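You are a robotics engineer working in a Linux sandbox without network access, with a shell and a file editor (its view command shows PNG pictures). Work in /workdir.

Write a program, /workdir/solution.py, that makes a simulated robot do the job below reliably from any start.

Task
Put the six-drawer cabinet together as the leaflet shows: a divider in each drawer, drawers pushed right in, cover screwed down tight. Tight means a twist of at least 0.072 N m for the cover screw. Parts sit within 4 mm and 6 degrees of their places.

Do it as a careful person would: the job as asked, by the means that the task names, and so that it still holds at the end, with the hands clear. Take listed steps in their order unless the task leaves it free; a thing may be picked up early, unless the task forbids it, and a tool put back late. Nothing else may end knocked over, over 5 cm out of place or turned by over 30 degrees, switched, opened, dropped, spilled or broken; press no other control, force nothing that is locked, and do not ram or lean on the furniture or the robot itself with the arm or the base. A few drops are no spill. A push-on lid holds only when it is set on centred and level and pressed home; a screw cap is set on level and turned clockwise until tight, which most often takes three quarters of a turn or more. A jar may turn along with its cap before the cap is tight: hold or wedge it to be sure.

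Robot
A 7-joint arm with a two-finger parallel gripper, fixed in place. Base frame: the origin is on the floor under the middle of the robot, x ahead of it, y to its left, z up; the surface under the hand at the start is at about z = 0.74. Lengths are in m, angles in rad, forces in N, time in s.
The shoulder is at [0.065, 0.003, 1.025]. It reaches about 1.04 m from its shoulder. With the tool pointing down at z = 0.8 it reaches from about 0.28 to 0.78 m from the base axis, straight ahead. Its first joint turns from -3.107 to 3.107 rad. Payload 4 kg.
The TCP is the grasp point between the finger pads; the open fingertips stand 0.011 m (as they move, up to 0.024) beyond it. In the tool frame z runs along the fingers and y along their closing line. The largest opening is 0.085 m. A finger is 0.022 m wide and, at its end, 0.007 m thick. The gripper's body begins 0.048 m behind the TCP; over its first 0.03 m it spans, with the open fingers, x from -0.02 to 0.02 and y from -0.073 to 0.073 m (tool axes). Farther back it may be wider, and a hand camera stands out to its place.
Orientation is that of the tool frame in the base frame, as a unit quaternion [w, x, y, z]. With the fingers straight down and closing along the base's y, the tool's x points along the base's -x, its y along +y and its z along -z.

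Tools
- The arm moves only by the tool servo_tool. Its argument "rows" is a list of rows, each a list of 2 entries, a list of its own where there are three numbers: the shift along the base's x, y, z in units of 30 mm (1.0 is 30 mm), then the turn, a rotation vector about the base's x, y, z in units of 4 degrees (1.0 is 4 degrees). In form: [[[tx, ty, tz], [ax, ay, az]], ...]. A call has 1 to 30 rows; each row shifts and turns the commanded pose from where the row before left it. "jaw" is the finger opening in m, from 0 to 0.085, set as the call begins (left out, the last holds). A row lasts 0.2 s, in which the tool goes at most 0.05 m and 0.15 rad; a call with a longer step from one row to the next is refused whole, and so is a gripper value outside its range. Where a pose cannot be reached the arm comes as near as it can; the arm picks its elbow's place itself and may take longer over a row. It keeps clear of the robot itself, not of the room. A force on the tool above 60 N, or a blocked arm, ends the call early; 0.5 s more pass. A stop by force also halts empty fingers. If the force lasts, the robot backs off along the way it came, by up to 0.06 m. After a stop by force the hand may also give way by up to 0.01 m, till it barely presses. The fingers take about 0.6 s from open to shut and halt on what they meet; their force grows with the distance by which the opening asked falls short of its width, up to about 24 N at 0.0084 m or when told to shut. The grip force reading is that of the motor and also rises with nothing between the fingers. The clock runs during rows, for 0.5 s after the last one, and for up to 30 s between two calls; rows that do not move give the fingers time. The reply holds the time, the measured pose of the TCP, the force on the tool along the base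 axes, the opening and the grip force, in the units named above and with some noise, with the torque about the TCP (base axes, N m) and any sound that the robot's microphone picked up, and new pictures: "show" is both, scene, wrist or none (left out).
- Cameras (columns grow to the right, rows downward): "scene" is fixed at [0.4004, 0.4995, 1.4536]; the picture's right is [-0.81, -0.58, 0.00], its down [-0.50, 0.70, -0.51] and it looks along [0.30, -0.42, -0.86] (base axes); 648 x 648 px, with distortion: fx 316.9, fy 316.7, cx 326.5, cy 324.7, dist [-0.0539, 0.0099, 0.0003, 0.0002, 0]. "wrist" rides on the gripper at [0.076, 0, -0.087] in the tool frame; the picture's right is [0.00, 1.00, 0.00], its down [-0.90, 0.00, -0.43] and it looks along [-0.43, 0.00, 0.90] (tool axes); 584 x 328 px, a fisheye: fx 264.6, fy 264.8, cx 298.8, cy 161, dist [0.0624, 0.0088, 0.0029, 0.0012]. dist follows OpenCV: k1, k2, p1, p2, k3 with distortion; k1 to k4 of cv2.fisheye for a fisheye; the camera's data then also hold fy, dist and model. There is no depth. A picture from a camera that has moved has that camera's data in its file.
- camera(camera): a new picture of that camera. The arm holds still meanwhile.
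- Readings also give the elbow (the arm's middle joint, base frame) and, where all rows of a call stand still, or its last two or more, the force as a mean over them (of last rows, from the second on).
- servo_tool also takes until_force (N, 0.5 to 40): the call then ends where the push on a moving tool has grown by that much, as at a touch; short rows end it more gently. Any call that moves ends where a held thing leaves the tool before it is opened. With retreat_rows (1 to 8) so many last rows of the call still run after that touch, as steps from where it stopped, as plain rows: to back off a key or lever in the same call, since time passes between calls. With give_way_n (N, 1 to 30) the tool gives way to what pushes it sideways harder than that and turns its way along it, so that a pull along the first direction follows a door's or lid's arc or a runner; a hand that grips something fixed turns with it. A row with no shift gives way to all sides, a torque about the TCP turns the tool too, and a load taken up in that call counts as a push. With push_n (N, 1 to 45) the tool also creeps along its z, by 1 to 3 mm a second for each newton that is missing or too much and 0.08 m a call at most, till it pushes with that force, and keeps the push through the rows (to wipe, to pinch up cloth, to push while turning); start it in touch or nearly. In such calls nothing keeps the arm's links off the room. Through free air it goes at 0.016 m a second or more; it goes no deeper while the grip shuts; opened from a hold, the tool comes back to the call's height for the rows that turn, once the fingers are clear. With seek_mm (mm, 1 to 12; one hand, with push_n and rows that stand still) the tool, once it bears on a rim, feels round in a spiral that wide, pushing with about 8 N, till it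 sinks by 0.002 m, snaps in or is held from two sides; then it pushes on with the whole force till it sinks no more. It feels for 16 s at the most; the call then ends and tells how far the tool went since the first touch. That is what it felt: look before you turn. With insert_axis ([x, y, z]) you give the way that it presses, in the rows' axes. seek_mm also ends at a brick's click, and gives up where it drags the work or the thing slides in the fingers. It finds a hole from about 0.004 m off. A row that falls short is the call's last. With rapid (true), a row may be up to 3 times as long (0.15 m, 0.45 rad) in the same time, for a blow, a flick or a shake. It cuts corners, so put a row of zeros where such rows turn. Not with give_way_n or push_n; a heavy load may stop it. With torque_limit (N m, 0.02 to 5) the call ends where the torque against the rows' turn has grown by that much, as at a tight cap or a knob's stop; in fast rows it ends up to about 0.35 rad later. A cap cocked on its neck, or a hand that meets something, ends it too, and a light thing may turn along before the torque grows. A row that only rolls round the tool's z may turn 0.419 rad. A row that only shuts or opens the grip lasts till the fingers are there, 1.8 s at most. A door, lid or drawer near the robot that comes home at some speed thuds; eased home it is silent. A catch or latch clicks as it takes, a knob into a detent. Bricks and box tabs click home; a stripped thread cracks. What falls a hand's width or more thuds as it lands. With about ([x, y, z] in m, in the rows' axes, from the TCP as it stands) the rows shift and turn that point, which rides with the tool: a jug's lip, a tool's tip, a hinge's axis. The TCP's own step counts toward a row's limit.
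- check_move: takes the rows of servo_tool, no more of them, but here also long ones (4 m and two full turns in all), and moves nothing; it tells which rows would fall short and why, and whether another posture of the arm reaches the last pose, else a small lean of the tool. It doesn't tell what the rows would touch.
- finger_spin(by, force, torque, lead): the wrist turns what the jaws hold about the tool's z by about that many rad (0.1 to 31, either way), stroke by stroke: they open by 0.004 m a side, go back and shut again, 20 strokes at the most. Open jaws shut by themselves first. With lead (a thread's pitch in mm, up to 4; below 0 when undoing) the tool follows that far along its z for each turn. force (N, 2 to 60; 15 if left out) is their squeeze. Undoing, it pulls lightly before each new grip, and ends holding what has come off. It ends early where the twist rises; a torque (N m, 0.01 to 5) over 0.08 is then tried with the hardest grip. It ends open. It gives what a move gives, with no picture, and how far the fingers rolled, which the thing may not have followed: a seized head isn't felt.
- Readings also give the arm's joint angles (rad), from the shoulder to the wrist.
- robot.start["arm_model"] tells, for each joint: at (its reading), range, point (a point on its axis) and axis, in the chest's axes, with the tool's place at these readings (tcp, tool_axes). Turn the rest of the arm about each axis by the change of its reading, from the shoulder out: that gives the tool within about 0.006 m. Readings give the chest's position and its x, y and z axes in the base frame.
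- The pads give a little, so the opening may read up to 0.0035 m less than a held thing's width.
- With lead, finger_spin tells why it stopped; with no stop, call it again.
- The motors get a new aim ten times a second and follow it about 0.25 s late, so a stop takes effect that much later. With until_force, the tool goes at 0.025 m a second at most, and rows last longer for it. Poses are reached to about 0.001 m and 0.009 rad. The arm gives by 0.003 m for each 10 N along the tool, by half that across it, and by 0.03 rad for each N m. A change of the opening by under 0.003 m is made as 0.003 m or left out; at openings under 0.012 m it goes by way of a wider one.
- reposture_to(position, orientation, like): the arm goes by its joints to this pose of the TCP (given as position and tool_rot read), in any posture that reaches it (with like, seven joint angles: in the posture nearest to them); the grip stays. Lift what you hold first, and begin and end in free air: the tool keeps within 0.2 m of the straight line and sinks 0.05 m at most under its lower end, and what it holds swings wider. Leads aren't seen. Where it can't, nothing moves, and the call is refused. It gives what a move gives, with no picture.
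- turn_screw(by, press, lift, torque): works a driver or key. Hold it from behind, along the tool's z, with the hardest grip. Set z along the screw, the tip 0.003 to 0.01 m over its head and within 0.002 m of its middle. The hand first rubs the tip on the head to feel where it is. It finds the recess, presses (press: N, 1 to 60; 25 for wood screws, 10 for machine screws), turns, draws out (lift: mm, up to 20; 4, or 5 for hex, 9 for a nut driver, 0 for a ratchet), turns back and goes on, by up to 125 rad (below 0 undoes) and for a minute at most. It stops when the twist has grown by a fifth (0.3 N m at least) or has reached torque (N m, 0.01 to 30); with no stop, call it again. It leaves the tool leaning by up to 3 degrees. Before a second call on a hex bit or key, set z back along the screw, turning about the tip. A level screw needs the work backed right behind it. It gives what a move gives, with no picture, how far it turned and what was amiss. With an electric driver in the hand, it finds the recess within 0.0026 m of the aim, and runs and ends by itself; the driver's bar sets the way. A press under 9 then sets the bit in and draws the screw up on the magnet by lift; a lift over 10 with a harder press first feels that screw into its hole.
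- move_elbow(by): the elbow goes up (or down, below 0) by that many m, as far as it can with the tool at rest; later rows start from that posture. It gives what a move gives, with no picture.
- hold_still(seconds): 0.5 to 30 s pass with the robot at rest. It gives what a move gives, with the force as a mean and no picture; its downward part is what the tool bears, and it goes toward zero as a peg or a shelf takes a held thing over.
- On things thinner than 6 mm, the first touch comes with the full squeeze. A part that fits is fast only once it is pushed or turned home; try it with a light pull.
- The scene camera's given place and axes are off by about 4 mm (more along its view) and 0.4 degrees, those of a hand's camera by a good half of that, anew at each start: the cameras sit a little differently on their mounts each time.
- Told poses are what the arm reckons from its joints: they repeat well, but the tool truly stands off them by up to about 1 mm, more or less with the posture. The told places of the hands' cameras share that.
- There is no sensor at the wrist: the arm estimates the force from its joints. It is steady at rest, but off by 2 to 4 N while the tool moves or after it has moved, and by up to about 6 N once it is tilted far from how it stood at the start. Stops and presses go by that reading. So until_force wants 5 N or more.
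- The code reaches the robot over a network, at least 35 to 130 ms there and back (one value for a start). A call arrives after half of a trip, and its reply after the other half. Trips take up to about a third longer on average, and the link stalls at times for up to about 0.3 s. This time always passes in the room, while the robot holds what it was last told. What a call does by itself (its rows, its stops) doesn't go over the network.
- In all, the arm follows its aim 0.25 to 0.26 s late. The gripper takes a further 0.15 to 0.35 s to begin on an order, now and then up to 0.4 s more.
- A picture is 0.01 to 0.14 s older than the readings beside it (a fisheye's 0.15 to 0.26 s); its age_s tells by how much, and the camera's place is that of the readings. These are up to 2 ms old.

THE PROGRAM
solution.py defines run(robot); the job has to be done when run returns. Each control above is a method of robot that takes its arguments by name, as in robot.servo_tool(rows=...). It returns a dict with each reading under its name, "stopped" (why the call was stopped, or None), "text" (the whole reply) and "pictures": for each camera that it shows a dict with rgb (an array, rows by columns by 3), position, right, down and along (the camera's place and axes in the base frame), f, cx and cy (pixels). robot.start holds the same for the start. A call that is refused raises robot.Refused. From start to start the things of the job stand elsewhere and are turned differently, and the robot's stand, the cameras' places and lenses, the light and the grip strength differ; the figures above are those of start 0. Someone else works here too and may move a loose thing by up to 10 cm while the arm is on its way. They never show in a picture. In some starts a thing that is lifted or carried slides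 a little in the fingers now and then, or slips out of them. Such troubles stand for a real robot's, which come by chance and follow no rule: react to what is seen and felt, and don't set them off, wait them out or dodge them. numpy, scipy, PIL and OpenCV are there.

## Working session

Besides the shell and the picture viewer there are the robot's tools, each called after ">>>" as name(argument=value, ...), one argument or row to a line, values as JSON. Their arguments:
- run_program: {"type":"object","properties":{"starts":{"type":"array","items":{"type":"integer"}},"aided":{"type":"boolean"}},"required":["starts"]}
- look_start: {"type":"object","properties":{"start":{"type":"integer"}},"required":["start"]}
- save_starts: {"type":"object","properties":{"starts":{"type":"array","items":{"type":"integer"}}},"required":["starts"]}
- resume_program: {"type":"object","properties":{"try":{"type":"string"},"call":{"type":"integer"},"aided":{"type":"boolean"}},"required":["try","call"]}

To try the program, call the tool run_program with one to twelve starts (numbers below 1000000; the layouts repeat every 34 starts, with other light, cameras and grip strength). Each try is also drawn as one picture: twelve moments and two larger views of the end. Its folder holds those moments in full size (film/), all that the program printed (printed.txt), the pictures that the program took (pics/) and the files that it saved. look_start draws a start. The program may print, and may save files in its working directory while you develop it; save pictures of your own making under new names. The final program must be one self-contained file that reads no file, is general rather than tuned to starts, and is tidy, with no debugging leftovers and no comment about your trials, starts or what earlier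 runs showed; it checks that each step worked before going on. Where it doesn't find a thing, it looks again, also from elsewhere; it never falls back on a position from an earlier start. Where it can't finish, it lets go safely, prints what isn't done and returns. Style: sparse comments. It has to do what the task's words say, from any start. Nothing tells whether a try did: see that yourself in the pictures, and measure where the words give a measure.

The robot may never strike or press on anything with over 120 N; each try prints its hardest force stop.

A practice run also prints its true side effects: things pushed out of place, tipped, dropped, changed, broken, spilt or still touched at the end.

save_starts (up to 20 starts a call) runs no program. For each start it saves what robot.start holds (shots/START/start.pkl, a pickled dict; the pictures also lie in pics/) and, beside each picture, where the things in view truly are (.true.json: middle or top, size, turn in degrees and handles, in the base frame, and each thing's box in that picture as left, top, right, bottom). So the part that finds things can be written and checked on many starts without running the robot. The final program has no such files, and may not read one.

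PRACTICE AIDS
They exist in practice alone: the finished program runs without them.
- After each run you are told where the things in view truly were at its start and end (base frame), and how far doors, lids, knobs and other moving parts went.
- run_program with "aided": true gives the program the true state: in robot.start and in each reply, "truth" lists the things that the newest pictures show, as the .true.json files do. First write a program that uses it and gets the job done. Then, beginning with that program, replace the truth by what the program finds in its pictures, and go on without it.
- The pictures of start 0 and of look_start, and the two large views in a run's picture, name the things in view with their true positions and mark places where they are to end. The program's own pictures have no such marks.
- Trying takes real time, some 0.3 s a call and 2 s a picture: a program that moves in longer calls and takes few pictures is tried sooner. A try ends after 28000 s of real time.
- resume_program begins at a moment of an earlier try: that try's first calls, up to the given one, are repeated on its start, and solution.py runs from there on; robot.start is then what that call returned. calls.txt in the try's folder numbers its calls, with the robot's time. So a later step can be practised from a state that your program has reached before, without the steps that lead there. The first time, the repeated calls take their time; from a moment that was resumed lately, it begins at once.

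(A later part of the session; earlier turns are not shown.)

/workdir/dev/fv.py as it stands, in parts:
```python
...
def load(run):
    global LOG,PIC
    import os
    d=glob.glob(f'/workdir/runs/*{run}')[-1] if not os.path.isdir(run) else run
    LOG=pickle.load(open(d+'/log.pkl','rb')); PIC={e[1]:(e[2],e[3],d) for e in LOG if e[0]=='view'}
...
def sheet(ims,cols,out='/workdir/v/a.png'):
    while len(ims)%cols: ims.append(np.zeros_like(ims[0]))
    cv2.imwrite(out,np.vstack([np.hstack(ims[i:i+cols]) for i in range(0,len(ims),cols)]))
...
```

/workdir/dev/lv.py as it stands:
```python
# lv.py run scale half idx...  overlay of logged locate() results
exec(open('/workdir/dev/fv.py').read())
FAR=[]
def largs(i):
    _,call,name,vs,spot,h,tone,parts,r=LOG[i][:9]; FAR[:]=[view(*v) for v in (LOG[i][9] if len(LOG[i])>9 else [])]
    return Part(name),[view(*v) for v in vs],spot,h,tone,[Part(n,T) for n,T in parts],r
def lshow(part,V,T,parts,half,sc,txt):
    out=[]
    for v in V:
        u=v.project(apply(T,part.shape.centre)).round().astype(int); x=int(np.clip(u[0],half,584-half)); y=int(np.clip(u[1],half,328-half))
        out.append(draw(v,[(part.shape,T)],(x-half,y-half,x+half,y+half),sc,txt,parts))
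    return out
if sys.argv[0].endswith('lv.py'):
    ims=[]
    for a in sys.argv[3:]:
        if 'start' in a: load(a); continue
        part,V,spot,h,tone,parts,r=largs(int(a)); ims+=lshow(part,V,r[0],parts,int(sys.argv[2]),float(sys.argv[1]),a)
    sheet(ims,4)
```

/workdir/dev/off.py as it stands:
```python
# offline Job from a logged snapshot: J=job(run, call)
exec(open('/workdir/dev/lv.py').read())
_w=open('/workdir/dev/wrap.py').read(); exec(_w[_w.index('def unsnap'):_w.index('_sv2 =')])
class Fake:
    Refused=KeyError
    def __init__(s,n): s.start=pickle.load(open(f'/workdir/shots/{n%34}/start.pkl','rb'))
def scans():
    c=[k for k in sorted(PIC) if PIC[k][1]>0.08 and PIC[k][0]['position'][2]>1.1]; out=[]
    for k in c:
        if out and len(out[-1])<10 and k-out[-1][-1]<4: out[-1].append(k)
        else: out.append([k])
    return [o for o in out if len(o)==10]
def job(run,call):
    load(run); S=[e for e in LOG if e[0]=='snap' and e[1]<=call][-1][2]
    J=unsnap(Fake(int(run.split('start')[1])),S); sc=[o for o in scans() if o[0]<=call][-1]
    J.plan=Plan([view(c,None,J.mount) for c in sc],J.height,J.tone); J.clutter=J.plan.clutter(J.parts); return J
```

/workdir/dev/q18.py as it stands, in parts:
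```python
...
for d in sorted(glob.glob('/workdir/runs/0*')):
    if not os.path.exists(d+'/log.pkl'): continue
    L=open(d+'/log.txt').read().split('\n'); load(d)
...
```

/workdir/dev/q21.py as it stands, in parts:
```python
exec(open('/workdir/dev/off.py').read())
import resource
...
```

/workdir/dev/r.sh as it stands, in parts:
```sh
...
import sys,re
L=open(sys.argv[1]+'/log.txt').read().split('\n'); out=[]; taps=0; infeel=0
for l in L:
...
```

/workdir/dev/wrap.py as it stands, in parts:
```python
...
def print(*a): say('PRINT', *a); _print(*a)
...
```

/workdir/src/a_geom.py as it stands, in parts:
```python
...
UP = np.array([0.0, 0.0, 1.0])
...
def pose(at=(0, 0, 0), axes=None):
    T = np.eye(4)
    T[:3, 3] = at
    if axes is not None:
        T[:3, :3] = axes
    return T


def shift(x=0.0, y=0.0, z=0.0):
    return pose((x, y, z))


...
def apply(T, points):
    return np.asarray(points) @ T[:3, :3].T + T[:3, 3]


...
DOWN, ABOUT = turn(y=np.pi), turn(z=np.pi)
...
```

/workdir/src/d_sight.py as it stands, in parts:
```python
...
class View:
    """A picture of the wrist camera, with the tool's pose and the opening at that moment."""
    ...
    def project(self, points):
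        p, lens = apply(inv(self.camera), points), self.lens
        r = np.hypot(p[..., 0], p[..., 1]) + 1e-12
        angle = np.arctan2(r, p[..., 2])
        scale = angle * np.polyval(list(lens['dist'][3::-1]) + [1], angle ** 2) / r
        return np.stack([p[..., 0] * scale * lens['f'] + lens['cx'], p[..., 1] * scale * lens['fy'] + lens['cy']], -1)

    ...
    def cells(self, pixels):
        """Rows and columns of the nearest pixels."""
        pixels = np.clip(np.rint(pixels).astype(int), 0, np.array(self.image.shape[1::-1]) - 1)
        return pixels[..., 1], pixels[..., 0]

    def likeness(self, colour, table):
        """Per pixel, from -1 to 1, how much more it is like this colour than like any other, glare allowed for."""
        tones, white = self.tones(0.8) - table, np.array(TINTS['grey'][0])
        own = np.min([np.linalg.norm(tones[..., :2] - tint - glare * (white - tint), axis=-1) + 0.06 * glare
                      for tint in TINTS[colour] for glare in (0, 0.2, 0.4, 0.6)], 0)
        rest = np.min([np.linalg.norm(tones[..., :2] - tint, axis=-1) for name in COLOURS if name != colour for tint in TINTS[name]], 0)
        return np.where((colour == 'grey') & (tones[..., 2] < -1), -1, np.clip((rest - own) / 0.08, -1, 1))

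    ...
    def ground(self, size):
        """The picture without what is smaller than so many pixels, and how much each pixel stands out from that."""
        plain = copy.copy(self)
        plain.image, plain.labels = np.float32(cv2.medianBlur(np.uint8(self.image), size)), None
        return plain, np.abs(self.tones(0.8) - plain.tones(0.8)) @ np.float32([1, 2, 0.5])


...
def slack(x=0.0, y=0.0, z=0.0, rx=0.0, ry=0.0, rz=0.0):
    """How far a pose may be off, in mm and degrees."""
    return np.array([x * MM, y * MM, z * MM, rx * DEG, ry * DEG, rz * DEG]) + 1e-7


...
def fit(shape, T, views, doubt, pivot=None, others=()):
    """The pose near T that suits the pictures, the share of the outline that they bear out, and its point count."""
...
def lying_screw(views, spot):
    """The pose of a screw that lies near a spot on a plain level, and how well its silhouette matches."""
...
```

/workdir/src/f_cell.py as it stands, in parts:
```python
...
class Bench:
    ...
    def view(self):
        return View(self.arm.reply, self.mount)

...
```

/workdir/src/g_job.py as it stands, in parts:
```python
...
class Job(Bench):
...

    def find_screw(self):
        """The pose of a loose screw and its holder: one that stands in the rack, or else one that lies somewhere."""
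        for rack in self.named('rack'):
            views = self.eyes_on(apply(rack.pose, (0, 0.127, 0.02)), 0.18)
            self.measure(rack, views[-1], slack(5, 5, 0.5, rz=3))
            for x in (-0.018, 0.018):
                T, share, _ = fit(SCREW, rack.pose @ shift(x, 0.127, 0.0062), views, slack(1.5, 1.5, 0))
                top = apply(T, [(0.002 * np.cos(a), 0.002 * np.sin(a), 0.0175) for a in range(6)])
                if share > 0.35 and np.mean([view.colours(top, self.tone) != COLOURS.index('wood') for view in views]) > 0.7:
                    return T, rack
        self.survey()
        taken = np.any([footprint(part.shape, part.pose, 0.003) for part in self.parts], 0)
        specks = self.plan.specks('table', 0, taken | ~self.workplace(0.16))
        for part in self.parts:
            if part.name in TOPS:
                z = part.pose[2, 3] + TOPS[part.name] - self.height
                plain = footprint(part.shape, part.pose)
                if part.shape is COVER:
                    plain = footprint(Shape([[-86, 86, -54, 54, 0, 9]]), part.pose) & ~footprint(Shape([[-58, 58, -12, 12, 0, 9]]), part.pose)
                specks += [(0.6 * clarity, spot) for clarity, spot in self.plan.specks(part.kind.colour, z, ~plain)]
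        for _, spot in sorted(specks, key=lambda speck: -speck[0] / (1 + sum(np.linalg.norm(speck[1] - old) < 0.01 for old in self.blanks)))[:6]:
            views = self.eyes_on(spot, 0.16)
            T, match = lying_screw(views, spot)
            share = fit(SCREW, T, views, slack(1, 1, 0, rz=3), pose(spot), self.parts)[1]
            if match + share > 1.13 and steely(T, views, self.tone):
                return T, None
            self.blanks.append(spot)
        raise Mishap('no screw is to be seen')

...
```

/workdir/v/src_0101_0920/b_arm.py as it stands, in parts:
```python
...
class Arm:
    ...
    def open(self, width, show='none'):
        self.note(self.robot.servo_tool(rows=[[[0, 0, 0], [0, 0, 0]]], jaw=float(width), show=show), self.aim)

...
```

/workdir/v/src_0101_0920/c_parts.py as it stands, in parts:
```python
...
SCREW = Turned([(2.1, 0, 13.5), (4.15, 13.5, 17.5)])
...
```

```bash
cd /workdir && cat > dev/ly.py <<'E'
# collects find_screw candidates from the logs into v/cands.pkl
exec(open('/workdir/dev/off.py').read())
import re,os
out=[]
for d in sorted(glob.glob('runs/02[5-9]*')+glob.glob('runs/03*')):
    if not os.path.exists(d+'/log.pkl'): continue
    L=open(d+'/log.txt').read().split('\n'); load(d); S=[e for e in LOG if e[0]=='snap']
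    if not S: continue
    S=S[-1][2]; state=0; seen=[]
    for l in L:
        t=l[11:].strip()
        if t.startswith('find_screw'): state=1
        if t.startswith(('take','fetch')): state=0
        if state and t.startswith('lying'):
            c=int(l[:4]); xy=eval(t[6:t.index(']')+1]); cs=[k for k in sorted(PIC) if k<=c][-2:]
            if sum(np.hypot(*np.subtract(xy,o))<0.006 for o in seen)>1: continue
            seen.append(xy)
            try: vs=[view(k,None,S['mount']) for k in cs]
            except Exception as e: continue
            z=min((0,0.0136,0.02,0.093),key=lambda z:abs(lying_screw(vs,np.r_[xy,S['height']+z])[1]-float(t.split()[-1])))
            spot=np.r_[xy,S['height']+z]; T,m=lying_screw(vs,spot)
            axis = apply(T, np.linspace(0.002, 0.016, 8)[:, None] * UP)
            if max(v.likeness('grey', S['tone'])[v.cells(v.project(axis))].mean() for v in vs)>-0.99:
                for v in vs: v.image=np.uint8(v.image); v.labels=None
                out.append((d[5:],c,spot,S['tone'],[v.__dict__ for v in vs]))
pickle.dump(out,open('v/cands.pkl','wb')); print(len(out))
E
time python dev/ly.py
cat > /tmp/c.py <<'E'
exec(open('/workdir/dev/off.py').read())
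C=pickle.load(open('v/cands.pkl','rb')); ims=[]
def mk(d):
    v=View.__new__(View); v.__dict__.update(d); v.image=np.float32(v.image); return v
for n,(run,c,spot,tone,vs) in enumerate(C):
    vs=[mk(d) for d in vs]; T,m=lying_screw(vs,spot); sh=fit(SCREW,T,vs,slack(1,1,0,rz=3),pose(spot))[1]
    axis = apply(T, np.linspace(0.002, 0.016, 8)[:, None] * UP); cen=apply(T,SCREW.centre); st=[];ring=[]
    for v in vs:
        lk=v.likeness('grey',tone); odd=v.ground(41)[1]; st.append(lk[v.cells(v.project(axis))].mean())
        a=np.arange(120)*np.pi/60; u=v.project(cen); px=np.linalg.norm(v.project(cen+0.001*v.camera[:3,0])-u)
        cnt=[np.sum(((lk>0)&(odd>0.12))[v.cells(u+px*r*np.c_[np.cos(a),np.sin(a)])])*r*np.pi/60 for r in (15,18,21,24,27)]
        ring.append(np.median(cnt))
    up=[max((fit(SCREW,pose(np.r_[cen[:2],spot[2]])@X,vs,slack(7,7,0),pose(spot))[1]) for _ in [0]) for X in (np.eye(4),shift(z=0.0175)@DOWN)]
    print(n,run,c,'z%.0f m%.2f fit%.2f st%.2f ring %.1f %.1f up %.2f inv %.2f'%(spot[2]*1e3-740,m,sh,max(st),*ring,*up))
    u=np.rint(vs[0].project(spot)).astype(int); im=np.pad(vs[0].image,((40,40),(40,40),(0,0)))[u[1]:u[1]+80,u[0]:u[0]+80,::-1]
    im=cv2.resize(np.uint8(im),(120,120),interpolation=cv2.INTER_CUBIC) if im.shape[:2]==(80,80) else np.zeros((120,120,3),np.uint8)
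    cv2.putText(im,str(n),(2,14),0,0.5,(0,0,255),1); ims.append(im)
sheet(ims,12)
E
python /tmp/c.py
```

```text
92
0 025_start0 523 z0 m0.81 fit0.60 st1.00 ring 0.0 0.0 up 0.25 inv 0.43
1 025_start0 552 z0 m0.76 fit0.60 st-0.34 ring 5.7 14.1 up 0.55 inv 0.47
2 025_start0 583 z0 m0.68 fit0.51 st0.00 ring 17.3 5.5 up 0.48 inv 0.38
3 025_start0 587 z0 m0.85 fit0.67 st1.00 ring 0.0 0.0 up 0.43 inv 0.37
4 027_start6 588 z-0 m0.80 fit0.67 st1.00 ring 0.0 0.0 up 0.42 inv 0.51
5 027_start6 747 z-0 m0.82 fit0.68 st1.00 ring 0.0 0.0 up 0.35 inv 0.36
6 027_start9 512 z-1 m0.82 fit0.65 st0.73 ring 0.0 0.0 up 0.54 inv 0.59
7 027_start9 543 z-1 m0.70 fit0.35 st-0.75 ring 4.7 3.1 up 0.29 inv 0.31
8 027_start9 666 z-1 m0.83 fit0.62 st0.47 ring 0.0 0.0 up 0.60 inv 0.59
9 029_start10 447 z-1 m0.82 fit0.66 st1.00 ring 0.0 0.0 up 0.29 inv 0.42
10 029_start10 576 z92 m0.69 fit0.31 st1.00 ring 1.4 4.7 up 0.21 inv 0.18
11 029_start10 580 z-1 m0.81 fit0.64 st1.00 ring 0.0 0.0 up 0.35 inv 0.35
12 029_start7 489 z-1 m0.79 fit0.58 st1.00 ring 0.0 0.0 up 0.33 inv 0.48
13 029_start7 493 z-1 m0.80 fit0.46 st1.00 ring 0.0 0.9 up 0.33 inv 0.34
14 029_start7 497 z-1 m0.70 fit0.31 st-0.75 ring 3.8 3.8 up 0.30 inv 0.24
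15 029_start7 507 z92 m0.55 fit0.29 st-0.13 ring 0.0 11.3 up 0.22 inv 0.22
16 029_start7 551 z-1 m0.80 fit0.51 st1.00 ring 0.0 0.0 up 0.36 inv 0.43
17 029_start7 563 z-1 m0.67 fit0.31 st-0.94 ring 9.9 3.8 up 0.22 inv 0.24
18 029_start7 658 z92 m0.60 fit0.18 st-0.29 ring 0.0 12.3 up 0.19 inv 0.30
19 029_start7 678 z-1 m0.79 fit0.53 st0.75 ring 0.0 0.0 up 0.30 inv 0.35
20 029_start7 724 z-1 m0.69 fit0.36 st-0.75 ring 4.4 3.8 up 0.27 inv 0.22
21 029_start7 797 z92 m0.62 fit0.09 st0.12 ring 6.3 35.3 up 0.17 inv 0.22
22 029_start7 907 z92 m0.63 fit0.37 st0.57 ring 1.9 25.1 up 0.34 inv 0.44
23 029_start7 952 z-1 m0.67 fit0.08 st-0.85 ring 0.0 0.0 up 0.18 inv 0.20
24 029_start7 1055 z19 m0.59 fit0.21 st-0.42 ring 7.7 25.9 up 0.34 inv 0.20
25 029_start7 1194 z-1 m0.79 fit0.48 st0.50 ring 0.0 0.0 up 0.35 inv 0.40
26 029_start8 528 z-1 m0.80 fit0.59 st0.77 ring 0.0 0.0 up 0.34 inv 0.24
27 029_start9 450 z-1 m0.80 fit0.52 st0.96 ring 0.0 0.0 up 0.38 inv 0.40
28 029_start9 489 z-1 m0.70 fit0.38 st-0.76 ring 4.4 3.9 up 0.25 inv 0.39
29 029_start9 493 z-1 m0.83 fit0.61 st1.00 ring 0.0 0.0 up 0.40 inv 0.34
30 029_start9 531 z-1 m0.85 fit0.59 st1.00 ring 0.0 0.0 up 0.40 inv 0.41
31 029_start9 572 z-1 m0.79 fit0.58 st1.00 ring 0.0 0.0 up 0.24 inv 0.32
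32 029_start9 576 z92 m0.72 fit0.17 st-0.62 ring 1.1 1.4 up 0.09 inv 0.12
33 036_start15 649 z-1 m0.82 fit0.57 st0.73 ring 0.0 0.0 up 0.50 inv 0.50
34 036_start16 824 z-1 m0.70 fit0.60 st0.70 ring 0.0 0.0 up 0.41 inv 0.38
35 036_start16 828 z92 m0.66 fit0.26 st-0.04 ring 1.9 0.0 up 0.22 inv 0.24
36 036_start16 877 z-1 m0.73 fit0.60 st0.80 ring 0.0 0.0 up 0.30 inv 0.35
37 036_start17 553 z-1 m0.71 fit0.41 st-0.75 ring 2.2 3.3 up 0.29 inv 0.36
38 036_start17 557 z-1 m0.65 fit0.24 st0.84 ring 5.7 0.0 up 0.22 inv 0.22
39 036_start17 561 z-1 m0.69 fit0.34 st0.45 ring 0.0 1.1 up 0.26 inv 0.27
40 036_start17 569 z92 m0.63 fit0.16 st0.88 ring 0.0 11.3 up 0.34 inv 0.22
41 036_start17 604 z-1 m0.70 fit0.31 st-0.61 ring 0.0 1.4 up 0.29 inv 0.21
42 036_start17 612 z-1 m0.74 fit0.63 st1.00 ring 25.3 23.6 up 0.42 inv 0.43
43 036_start17 646 z-1 m0.73 fit0.67 st1.00 ring 27.5 24.5 up 0.48 inv 0.55
44 036_start18 578 z-1 m0.68 fit0.15 st-0.65 ring 2.8 0.0 up 0.17 inv 0.25
45 036_start18 582 z-1 m0.65 fit0.35 st0.25 ring 5.5 3.8 up 0.28 inv 0.21
46 036_start18 590 z-1 m0.81 fit0.60 st1.00 ring 0.0 0.0 up 0.31 inv 0.35
47 036_start18 647 z-1 m0.78 fit0.59 st0.62 ring 0.0 0.0 up 0.33 inv 0.39
48 037_start19 375 z-1 m0.84 fit0.55 st0.75 ring 0.0 0.0 up 0.25 inv 0.41
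49 037_start19 413 z-1 m0.63 fit0.22 st-0.67 ring 1.4 5.7 up 0.22 inv 0.23
50 037_start19 417 z-1 m0.78 fit0.50 st1.00 ring 0.0 0.0 up 0.36 inv 0.58
51 037_start19 507 z-1 m0.77 fit0.47 st1.00 ring 0.0 0.0 up 0.40 inv 0.63
52 037_start19 573 z-1 m0.71 fit0.17 st-0.88 ring 1.4 1.9 up 0.23 inv 0.18
53 037_start19 577 z-1 m0.80 fit0.64 st0.64 ring 0.0 0.0 up 0.43 inv 0.44
54 037_start19 658 z-1 m0.79 fit0.69 st0.90 ring 0.0 0.0 up 0.31 inv 0.36
55 037_start19 726 z-1 m0.86 fit0.58 st1.00 ring 0.0 0.0 up 0.33 inv 0.41
56 037_start20 362 z-1 m0.84 fit0.59 st1.00 ring 0.0 0.0 up 0.41 inv 0.34
57 037_start20 475 z-1 m0.72 fit0.36 st-0.25 ring 4.4 2.5 up 0.24 inv 0.30
58 037_start20 486 z19 m0.60 fit0.18 st0.25 ring 0.0 2.5 up 0.22 inv 0.18
59 037_start20 524 z-1 m0.61 fit0.18 st-0.25 ring 5.5 1.9 up 0.36 inv 0.38
60 037_start20 528 z-1 m0.70 fit0.43 st-0.61 ring 4.7 2.8 up 0.25 inv 0.28
61 037_start20 531 z92 m0.80 fit0.42 st0.89 ring 1.1 2.8 up 0.61 inv 0.50
62 037_start20 551 z-1 m0.54 fit0.20 st0.20 ring 0.0 2.8 up 0.11 inv 0.12
63 037_start20 558 z-1 m0.52 fit0.31 st-0.95 ring 0.0 0.0 up 0.19 inv 0.20
64 037_start20 569 z92 m0.79 fit0.38 st0.92 ring 1.3 1.4 up 0.68 inv 0.43
65 037_start20 749 z-1 m0.68 fit0.43 st1.00 ring 6.6 3.8 up 0.29 inv 0.31
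66 037_start20 785 z-1 m0.71 fit0.32 st-0.89 ring 5.0 1.1 up 0.31 inv 0.31
67 037_start20 818 z-1 m0.70 fit0.47 st0.99 ring 7.7 6.6 up 0.30 inv 0.31
68 037_start20 867 z19 m0.68 fit0.14 st-0.96 ring 0.0 1.1 up 0.17 inv 0.28
69 037_start21 469 z-0 m0.83 fit0.76 st0.93 ring 0.0 3.8 up 0.47 inv 0.52
70 037_start21 498 z-0 m0.59 fit0.28 st1.00 ring 10.4 3.1 up 0.26 inv 0.30
71 037_start21 502 z-0 m0.85 fit0.63 st0.75 ring 0.0 3.1 up 0.42 inv 0.53
72 037_start21 726 z-0 m0.87 fit0.63 st1.00 ring 0.0 0.0 up 0.46 inv 0.51
73 037_start21 823 z-0 m0.70 fit0.36 st-0.98 ring 3.8 3.8 up 0.31 inv 0.35
74 037_start21 827 z-0 m0.64 fit0.50 st-0.34 ring 16.5 1.9 up 0.41 inv 0.48
75 037_start21 868 z-0 m0.64 fit0.39 st0.50 ring 4.4 3.3 up 0.34 inv 0.52
76 037_start21 937 z93 m0.59 fit0.14 st1.00 ring 34.1 0.0 up 0.15 inv 0.10
77 037_start21 980 z-0 m0.69 fit0.50 st1.00 ring 8.5 7.5 up 0.25 inv 0.33
78 037_start21 1234 z-0 m0.67 fit0.45 st-0.75 ring 5.5 4.2 up 0.29 inv 0.32
79 037_start21 1241 z-0 m0.59 fit0.37 st1.00 ring 10.4 8.5 up 0.31 inv 0.29
80 037_start21 1283 z-0 m0.67 fit0.53 st-0.75 ring 5.7 3.8 up 0.24 inv 0.33
81 037_start21 1287 z-0 m0.60 fit0.36 st1.00 ring 12.1 8.8 up 0.28 inv 0.36
82 037_start21 1391 z-0 m0.60 fit0.32 st-0.25 ring 7.1 4.7 up 0.33 inv 0.33
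83 037_start21 1449 z-0 m0.65 fit0.30 st-0.20 ring 3.3 4.4 up 0.39 inv 0.35
84 037_start21 1540 z-0 m0.67 fit0.36 st0.25 ring 12.1 3.8 up 0.38 inv 0.40
85 037_start23 325 z-1 m0.81 fit0.78 st1.00 ring 0.0 0.0 up 0.42 inv 0.35
86 037_start23 367 z-1 m0.80 fit0.67 st0.84 ring 0.0 0.0 up 0.38 inv 0.32
87 037_start23 488 z-1 m0.61 fit0.59 st1.00 ring 0.0 0.0 up 0.36 inv 0.47
88 037_start24 384 z-1 m0.84 fit0.59 st0.99 ring 0.0 0.0 up 0.48 inv 0.48
89 037_start24 424 z-1 m0.85 fit0.61 st0.99 ring 0.0 0.0 up 0.44 inv 0.50
90 037_start24 606 z-1 m0.78 fit0.47 st1.00 ring 0.0 0.0 up 0.36 inv 0.43
91 037_start24 645 z-1 m0.75 fit0.45 st1.00 ring 0.0 12.1 up 0.46 inv 0.45
real	5m8.891s
user	4m52.051s
sys	0m3.818s
```

View /workdir/v/a.png

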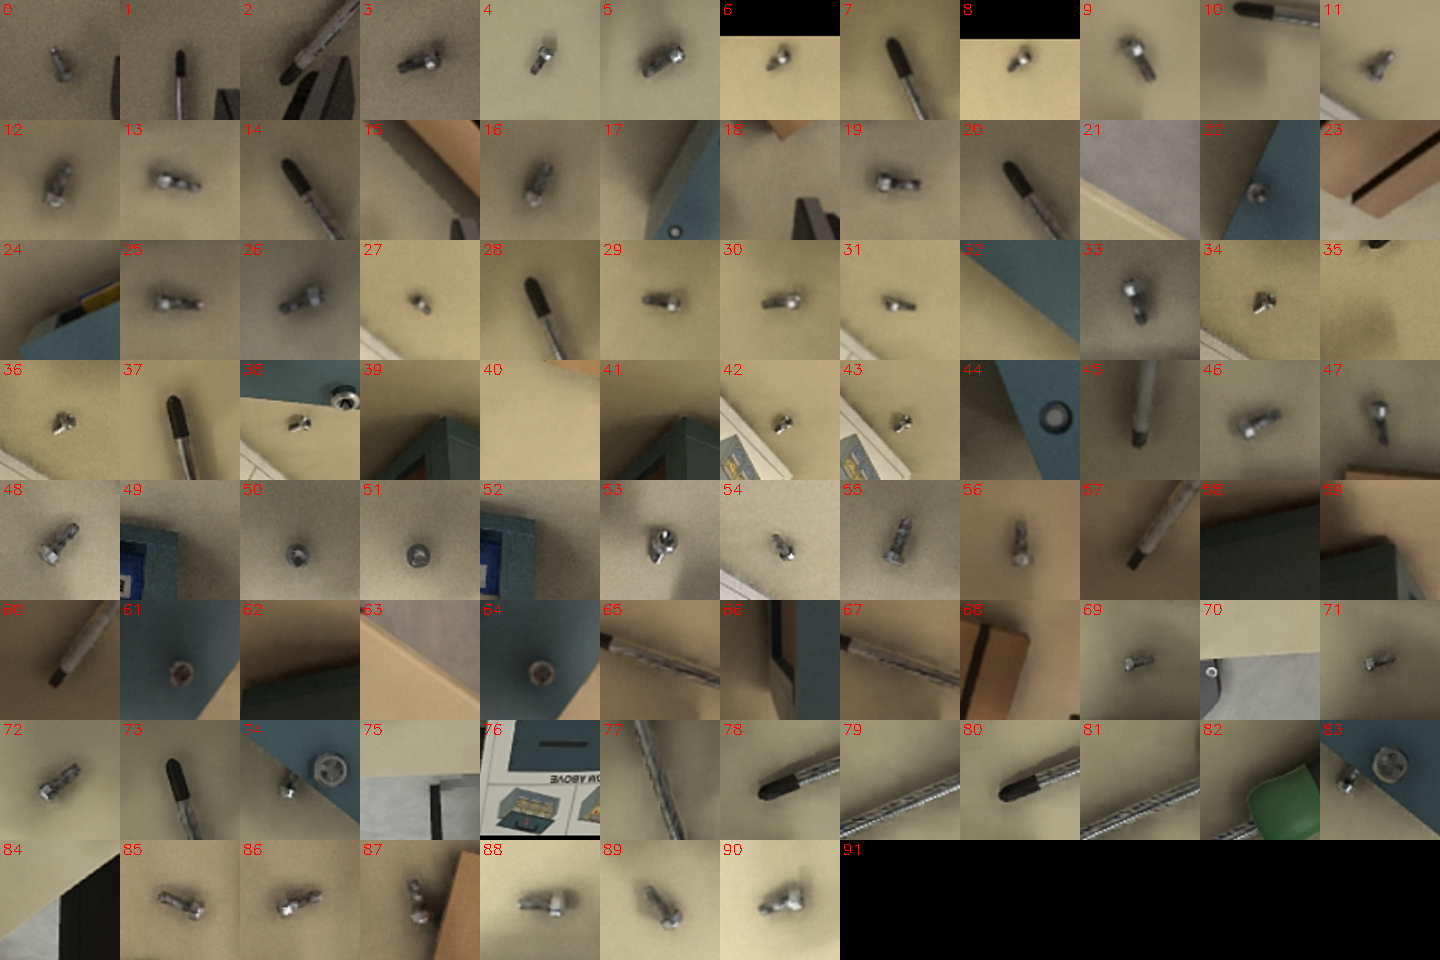

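```bash
cd /workdir; wc -l src/*.py; cat build.sh; ls dev v | head -120
```

```text
   197 src/a_geom.py
   155 src/b_arm.py
   207 src/c_parts.py
   398 src/d_sight.py
   125 src/e_map.py
   599 src/f_cell.py
   294 src/g_job.py
  1975 total
#!/bin/bash
# build.sh final | dev [extra.py]
cd /workdir
if [ "$1" = final ]; then cat src/*.py > solution.py; else (cat src/*.py; echo "VERBOSE = ${V:-0}"; cat dev/wrap.py $2) > solution.py; fi
python -c "import ast;ast.parse(open('solution.py').read())" && wc -l solution.py
dev:
base.py
base2.py
c1.py
c2.py
c3.py
c4.py
c5.py
c6.py
calls.py
cam.py
e1.py
e2.py
e3.py
ed.py
ends.py
endv.py
fix0.pkl
fix1.pkl
fix2.pkl
fv.py
grid.py
kin.py
lib.py
lv.py
ly.py
m1.py
m10.py
m11.py
m12.py
m13.py
m2.py
m3.py
m4.py
m5.py
m6.py
m7.py
m8.py
m9.py
meas.py
mont.py
off.py
q1.py
q10.py
q11.py
q12.py
q13.py
q14.py
q15.py
q16.py
q17.py
q18.py
q19.py
q2.py
q20.py
q21.py
q3.py
q4.py
q5.py
q6.py
q7.py
q8.py
q9.py
r.sh
s.sh
st13.py
tab.py
tab2.py
up.py
vw.py
wrap.py

v:
a.png
b.png
cands.pkl
final_035.py
lying.pkl
m_scene_0.png
m_scene_18.png
m_scene_27.png
m_scene_9.png
m_wrist_0.png
m_wrist_18.png
src_0101_0025
src_0101_0345
src_0101_0920
src_before_recovery
src_before_screws
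```

```bash
cd /workdir; cat src/g_job.py
```

```text
# ---------------------------------------------------------------- the job

class Job(Bench):
    def __init__(self, robot):
        super().__init__(robot)
        self.step, self.due = 'finding the parts', None
        self.screw, self.tight, self.blanks = Part('screw'), [], []

    def recover(self, trouble):
        """Frees the hand, finds out how things stand, and sets fallen parts right."""
        if self.held and self.held.kind.holder and self.origin:
            self.put_back()
        elif self.held:
            self.lay_down()
        elif self.arm.tool[2, 3] < self.height + 0.15:
            self.move(self.arm.within_reach(self.arm.aim @ shift(z=-0.04)), pace=0.01)
        for screw in self.named('screw'):
            if not screw.fitted:
                screw.rest_on(None)
                self.parts.remove(screw)
        if not isinstance(trouble, Slid):
            self.survey()
        if self.due:
            self.adopt(*self.due)
        for part in sorted(self.parts, key=lambda part: -part.centre[2]):
            self.tidy(part)

    def adopt(self, part, base, seat):
        """Counts a part as fitted if it has dropped right into the seat that it was bound for."""
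        place = base.pose @ seat
        if part.fallen and {part, base} <= set(self.parts) and part.shape.apart(place, part.pose) < 0.0028:
            if part.kind.holder or any(gap(place @ half, part.pose)[1] < 0.1 for half in (np.eye(4), ABOUT)[:1 + part.kind.even]):
                part.fallen = False
                part.move_to(place)
                part.rest_on(base)

    def roomy(self, place, spare):
        """Whether the arm reaches all over the frame at this place."""
        points = apply(place, np.array([(-94, 0, 160), (94, 0, 160), (-57, -54, 145), (57, -54, 145), (-22, 52, 175), (22, 52, 175)]) * MM)
        return all(self.arm.kin.spare(tool_pose(p, 0)) > spare and self.arm.kin.polar(p)[0] > 0.24 + spare for p in points)

    def pick(self, loose, base, seats):
        """Takes the handiest of the loose parts so that it can go to one of the seats on the base; gives that seat."""
        ways = self.ways_to(loose[0], [base.pose @ seat for seat in seats])
        ways = [(cost, grip, inv(base.pose) @ end) for cost, grip, end in ways]
        for _ in range(3 * bool(ways)):
            cost, grip, seat, part = min(((*self.choose(part, part.pose, ways), part) for part in loose),
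                                         key=lambda option: (option[0], self.arm.kin.polar(option[3].centre)[0]))
            if cost < 3:
                self.take(part, grip)
                return seat
            if part.shape is not SCREW:
                self.survey()
            least = min([way[0] for way in ways if way[1].suits(part.kind.stances[0][0], 0)], default=0)
            self.fetch(part, lambda place: 3 * (self.choose(part, place, ways)[0] - least))
        raise Mishap('the %s cannot be taken' % loose[0].name)

    def install(self, name, base, meant, depth, push=0):
        for part in base.load:
            if part.name == name and gap(base.pose @ meant, part.pose)[0] < 0.025:
                return part
        self.step = 'fitting a %s into the %s' % (name, base.name)
        loose = [part for part in self.named(name) if not part.fitted]
        if not loose or base not in self.parts:
            raise Mishap('no %s is to be seen' % (base.name if loose else name))
        if not self.frame.load and not self.roomy(self.frame.pose, 0.012):
            self.fetch(self.frame, lambda place: 0 if self.roomy(place, 0.025) else np.inf)
        seat = self.pick(loose, base, [meant] + [meant @ ABOUT] * KINDS[name].even)
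        part = self.held
        self.due = (part, base, shift(y=push) @ meant) if part.shape is not COVER else None
        self.insert(base, seat, depth)
        if push:
            self.move(self.tool_for(base.pose @ shift(y=push, z=0.0005) @ seat), pace=0.002, rest=1, until_force=6)
        self.release(base)
        part.move_to(base.pose @ shift(y=push) @ meant)
        view = self.look(shift(z=0.05) @ self.arm.aim, pace=0.015)
        self.measure(base, view, slack(2, 2, 0.5, rz=1.5))
        if self.refine(part, view, slack(1.5, 3, 0, rz=1.5)) < 0.35:
            self.lose(part, 'does not sit right')
        return part

    def fill(self, name, base, floor):
        """Fits a row of drawers, each right back to the panel, and then their dividers."""
        y = DRAWER_HOME - (inv(self.frame.pose) @ base.pose)[1, 3]
        drawers = [self.install(name, base, shift(x, y - 0.0042, floor), 0.034, 0.0042) for x in BAYS]
        for drawer in drawers:
            self.install('divider', drawer, shift(z=0.0033), 0.0287)
        return drawers

    def push_in(self, drawer):
        """Pushes a drawer in by its knob with shut fingers."""
        home = inv(self.frame.pose) @ drawer.pose
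        start, home[1, 3] = home[1, 3], DRAWER_HOME + 0.001
        ways = [(abs(lean) / 50, Grip(shift(0, -0.063, 0.006) @ turn(x=lean * DEG) @ shift(y=-0.011) @ flat(0, 0, 0, yaw * DEG) @ DOWN, 0, 0), None)
                for lean in (0, 10, 20, 30) for yaw in (90, 270)]
        cost, grip, _ = self.choose(drawer, self.frame.pose @ shift(y=start - home[1, 3] - 0.008) @ home, ways)
        if cost < 3:
            before, goal = (self.frame.pose @ shift(y=y) @ home @ grip.pose for y in (start - home[1, 3] - 0.008, 0))
            self.go(*self.route(before @ shift(z=-0.055)), jaw=0)
            self.go(before, pace=0.005, until_force=8)
            self.move(goal, pace=0.002, rest=1, until_force=7)
            self.go(before, before @ shift(z=-0.055), pace=0.01)

    def inspect(self, drawers):
        """Looks a row over before it is covered: dividers in place, drawers right in."""
        for _ in range(3):
            views = self.eyes_on(drawers[1].centre, 0.22)
            self.measure(self.frame, views[-1], slack(5, 5, 0.5, rz=3))
            for drawer in drawers:
                for part, doubt in [(drawer, slack(1.5, 12, 0, rz=2))] + [(part, slack(1, 1, 0, rz=1)) for part in drawer.load]:
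                    T, share, _ = fit(part.shape, part.pose, views, doubt, others=self.near(part))
                    if share < 0.35:
                        self.lose(part, 'is out of its place')
                    part.move_to(T)
            out = [drawer for drawer in drawers if (inv(self.frame.pose) @ drawer.pose)[1, 3] < DRAWER_HOME - 0.002]
            if not out:
                return
            for drawer in out:
                self.push_in(drawer)
        raise Mishap('a drawer does not go right in')

    def find_screw(self):
        """The pose of a loose screw and its holder: one that stands in the rack, or else one that lies somewhere."""
        for rack in self.named('rack'):
            views = self.eyes_on(apply(rack.pose, (0, 0.127, 0.02)), 0.18)
            self.measure(rack, views[-1], slack(5, 5, 0.5, rz=3))
            for x in (-0.018, 0.018):
                T, share, _ = fit(SCREW, rack.pose @ shift(x, 0.127, 0.0062), views, slack(1.5, 1.5, 0))
                top = apply(T, [(0.002 * np.cos(a), 0.002 * np.sin(a), 0.0175) for a in range(6)])
                if share > 0.35 and np.mean([view.colours(top, self.tone) != COLOURS.index('wood') for view in views]) > 0.7:
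                    return T, rack
        self.survey()
        taken = np.any([footprint(part.shape, part.pose, 0.003) for part in self.parts], 0)
        specks = self.plan.specks('table', 0, taken | ~self.workplace(0.16))
        for part in self.parts:
            if part.name in TOPS:
                z = part.pose[2, 3] + TOPS[part.name] - self.height
                plain = footprint(part.shape, part.pose)
                if part.shape is COVER:
                    plain = footprint(Shape([[-86, 86, -54, 54, 0, 9]]), part.pose) & ~footprint(Shape([[-58, 58, -12, 12, 0, 9]]), part.pose)
                specks += [(0.6 * clarity, spot) for clarity, spot in self.plan.specks(part.kind.colour, z, ~plain)]
        for _, spot in sorted(specks, key=lambda speck: -speck[0] / (1 + sum(np.linalg.norm(speck[1] - old) < 0.01 for old in self.blanks)))[:6]:
            views = self.eyes_on(spot, 0.16)
            T, match = lying_screw(views, spot)
            share = fit(SCREW, T, views, slack(1, 1, 0, rz=3), pose(spot), self.parts)[1]
            if match + share > 1.13 and steely(T, views, self.tone):
                return T, None
            self.blanks.append(spot)
        raise Mishap('no screw is to be seen')

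    def feel_in(self, cover, seat):
        """Taps the held screw on the cover till its tip sinks into the hole."""
        def over(rise, x=0.0, y=0.0):
            return self.tool_for(cover.pose @ shift(x, y, rise) @ seat)

        screw = self.held
        view = self.look(*self.route(over(0.03)))
        self.measure_held(view)
        self.measure(cover, view, slack(5, 5, 0.5, rz=3))
        # The first tap, beside the hole, tells how far the tip stands out.
        offsets = [(0, 7), (0, 0), (0, 0)] + [0.4 * np.sqrt(i) * np.array([np.cos(2.4 * i), np.sin(2.4 * i)]) for i in range(16)]
        rise = 0.006
        for tap, (x, y) in enumerate(np.array(offsets) * MM):
            aim = over(rise, x, y) if rise > 0 else over(rise, x / 2, y / 2)
            self.go(shift(z=max(0, aim[2, 3] - self.arm.aim[2, 3])) @ self.arm.aim, aim, pace=0.005)
            if tap:
                self.arm.settle(aim, [self.hold[:3, 3]], 0.3 * MM)
            self.move(shift(z=-rise - 0.0085) @ self.arm.aim, pace=0.001, until_force=5)
            sunk = (cover.pose @ seat)[2, 3] - screw.pose[2, 3]
            if not tap and abs(sunk) > 0.005:
                raise Mishap('the screw has shifted in the fingers')
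            if sunk > 0.0053:
                return
            # Part way down, the tip stands on the frame beside the thread.
            rise = -0.0025 if tap and sunk > 0.0028 else 0.0016
            if rise > 0 and (not tap or abs(sunk) > 0.001):
                view = self.look()
                self.measure(cover, view, slack(2, 2, 0.3, rz=1))
                sight = screw.pose[:3, 3] - view.camera[:3, 3]
                T = pose(sight * sunk / sight[2]) @ screw.pose
                T, share, _ = fit(SCREW, T, [view], slack(2.5, 1, 0, 1.5, 5), flat(*T[:3, 3], np.arctan2(sight[1], sight[0])))
                if share < 0.3:
                    raise Mishap('the screw has shifted in the fingers')
                self.hold = inv(view.tool) @ T
        raise Mishap('the screw does not go in')

    def over_hole(self, cover, hole, rise, swing):
        at = apply(cover.pose, hole[:3, 3])
        return tool_pose(at + rise * UP, np.pi + self.arm.kin.polar(at)[1] + swing * DEG)

    def head_height(self, cover, hole, swings):
        """How high a screw's head tops the cover at this hole, seen from these sides; None if there is none."""
        views = []
        for swing in swings:
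            goal = self.arm.within_reach(self.over_hole(cover, hole, 0.045, swing))
            view = self.look(*(self.route(goal) if gap(goal, self.arm.aim)[0] > 0.05 else [goal]), jaw=0.03)
            self.measure(cover, view, slack(3, 3, 0.3, rz=1.5))
            view.camera, view.tool = inv(cover.pose @ hole) @ view.camera, inv(cover.pose @ hole) @ view.tool
            views.append(view)
        T, share, _ = fit(HEAD, shift(z=0.007), views, slack(1.5, 1.5, 5))
        return T[2, 3] if share > 0.45 else None

    def spin(self, cover, hole, rise, **how):
        """Turns the screw with the fingertips so high over the cover; tells whether its twist stopped them."""
        goal = self.over_hole(cover, hole, rise + fingertip(0.0085), -60)
        self.go(shift(z=0.012) @ goal, jaw=0.02)
        self.go(shift(z=0.002) @ goal, pace=0.003, until_force=8)
        self.arm.settle(shift(z=0.002) @ goal, [fingertip(0.0085) * UP], 0.35 * MM)
        self.move(shift(z=goal[2, 3] - self.arm.tool[2, 3]) @ self.arm.aim, pace=0.001, until_force=6)
        stop = self.arm.note(self.robot.finger_spin(**how))['stopped'] or ''
        self.go(shift(z=0.015) @ self.arm.aim, pace=0.008, jaw=0.02)
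        if 'nothing' in stop:
            raise Mishap('the fingers have missed the screw')
        return 'twist' in stop or 'too hard' in stop

    def tighten(self, screw, cover, hole):
        """Spins the screw down till its head bears on the cover and the hardest grip has twice failed to turn it on."""
        firm = 0
        for _ in range(14):
            height = self.head_height(cover, hole, (80, -80)) or self.head_height(cover, hole, (-40, 30, 110))
            if not height:
                self.lose(screw, 'does not stand in its hole')
            if height > 0.0065:
                self.spin(cover, hole, height - 0.005, by=15, lead=0.7, torque=0.1)
            else:
                stuck = self.spin(cover, hole, 0.0005, by=15 if height > 0.0037 else 7, lead=0.05, torque=0.2, force=60)
                firm += height < (0.005 if stuck else 0.0037)
            if firm == 2:
                return
        raise Mishap('the screw does not get tight')

    def screw_in(self, cover, hole):
        self.step = 'screwing the cover down'
        screw = next((part for part in cover.load if gap(part.pose, cover.pose @ hole)[0] < 0.025), None)
        if not screw:
            screw, (place, holder) = self.screw, self.find_screw()
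            screw.pose, screw.fallen = place, False
            screw.rest_on(holder)
            self.parts.append(screw)
            self.feel_in(cover, self.pick([screw], cover, [hole @ turn(z=yaw * DEG) for yaw in range(0, 360, 20)]))
            self.release(cover)
            screw.pose, self.screw = cover.pose @ hole @ shift(z=-0.009), Part('screw')
            self.go(shift(z=0.02) @ self.arm.aim, pace=0.008)
        if screw not in self.tight:
            self.tighten(screw, cover, hole)
            self.tight.append(screw)

    def assemble(self):
        """Does the leaflet's steps in their order, passing over those that are done."""
        self.install('back panel', self.frame, shift(0, 0.0515, 0.0156), 0.0724)
        base, floor = self.frame, 0.0156
        for drawer, lid, seat, depth in [('blue drawer', 'shelf', shift(0, -0.0025, 0.0498), 0.0382),
                                         ('yellow drawer', 'cover', shift(z=0.086), 0.004)]:
            if not any(part.fitted for part in self.named(lid)):
                self.inspect(self.fill(drawer, base, floor))
            base, floor = self.install(lid, self.frame, seat, depth), 0.0035
        holes = [shift(x, 0, 0.007) for x in (-0.094, 0.094)]
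        for hole in sorted(holes, key=lambda hole: -self.arm.kin.polar((base.pose @ hole)[:3, 3])[0]):
            self.screw_in(base, hole)

    def work(self):
        """Assembles, putting things right after each mishap, for as long as it gets on; gives the mishap that ended it."""
        trouble, most, patience = None, -1, 0
        while True:
            try:
                self.recover(trouble)
                return self.assemble()
            except Exception as mishap:
                trouble = mishap.with_traceback(None)
            done = sum(part.fitted for part in self.parts) + len(self.tight)
            most, patience = (done, 10) if done > most else (most, patience - 1)
            if not patience:
                return trouble

    def withdraw(self):
        """Lets go of anything still held and takes the hand clear."""
        for step in (lambda: self.held and self.lay_down(),
                     lambda: self.go(*self.route(self.eye_on(np.r_[0.45, 0, self.height], 0.45))[:-1], jaw=0.05)):
            try:
                step()
            except (Mishap, self.robot.Refused) as mishap:
                print('Could not withdraw in good order: %s.' % mishap)


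def run(robot):
    job = Job(robot)
    trouble = job.work()
    job.withdraw()
    if trouble:
        print('Not done: %s and the steps after it; %s.' % (job.step, trouble))
    else:
        print('The cabinet is assembled.')
```

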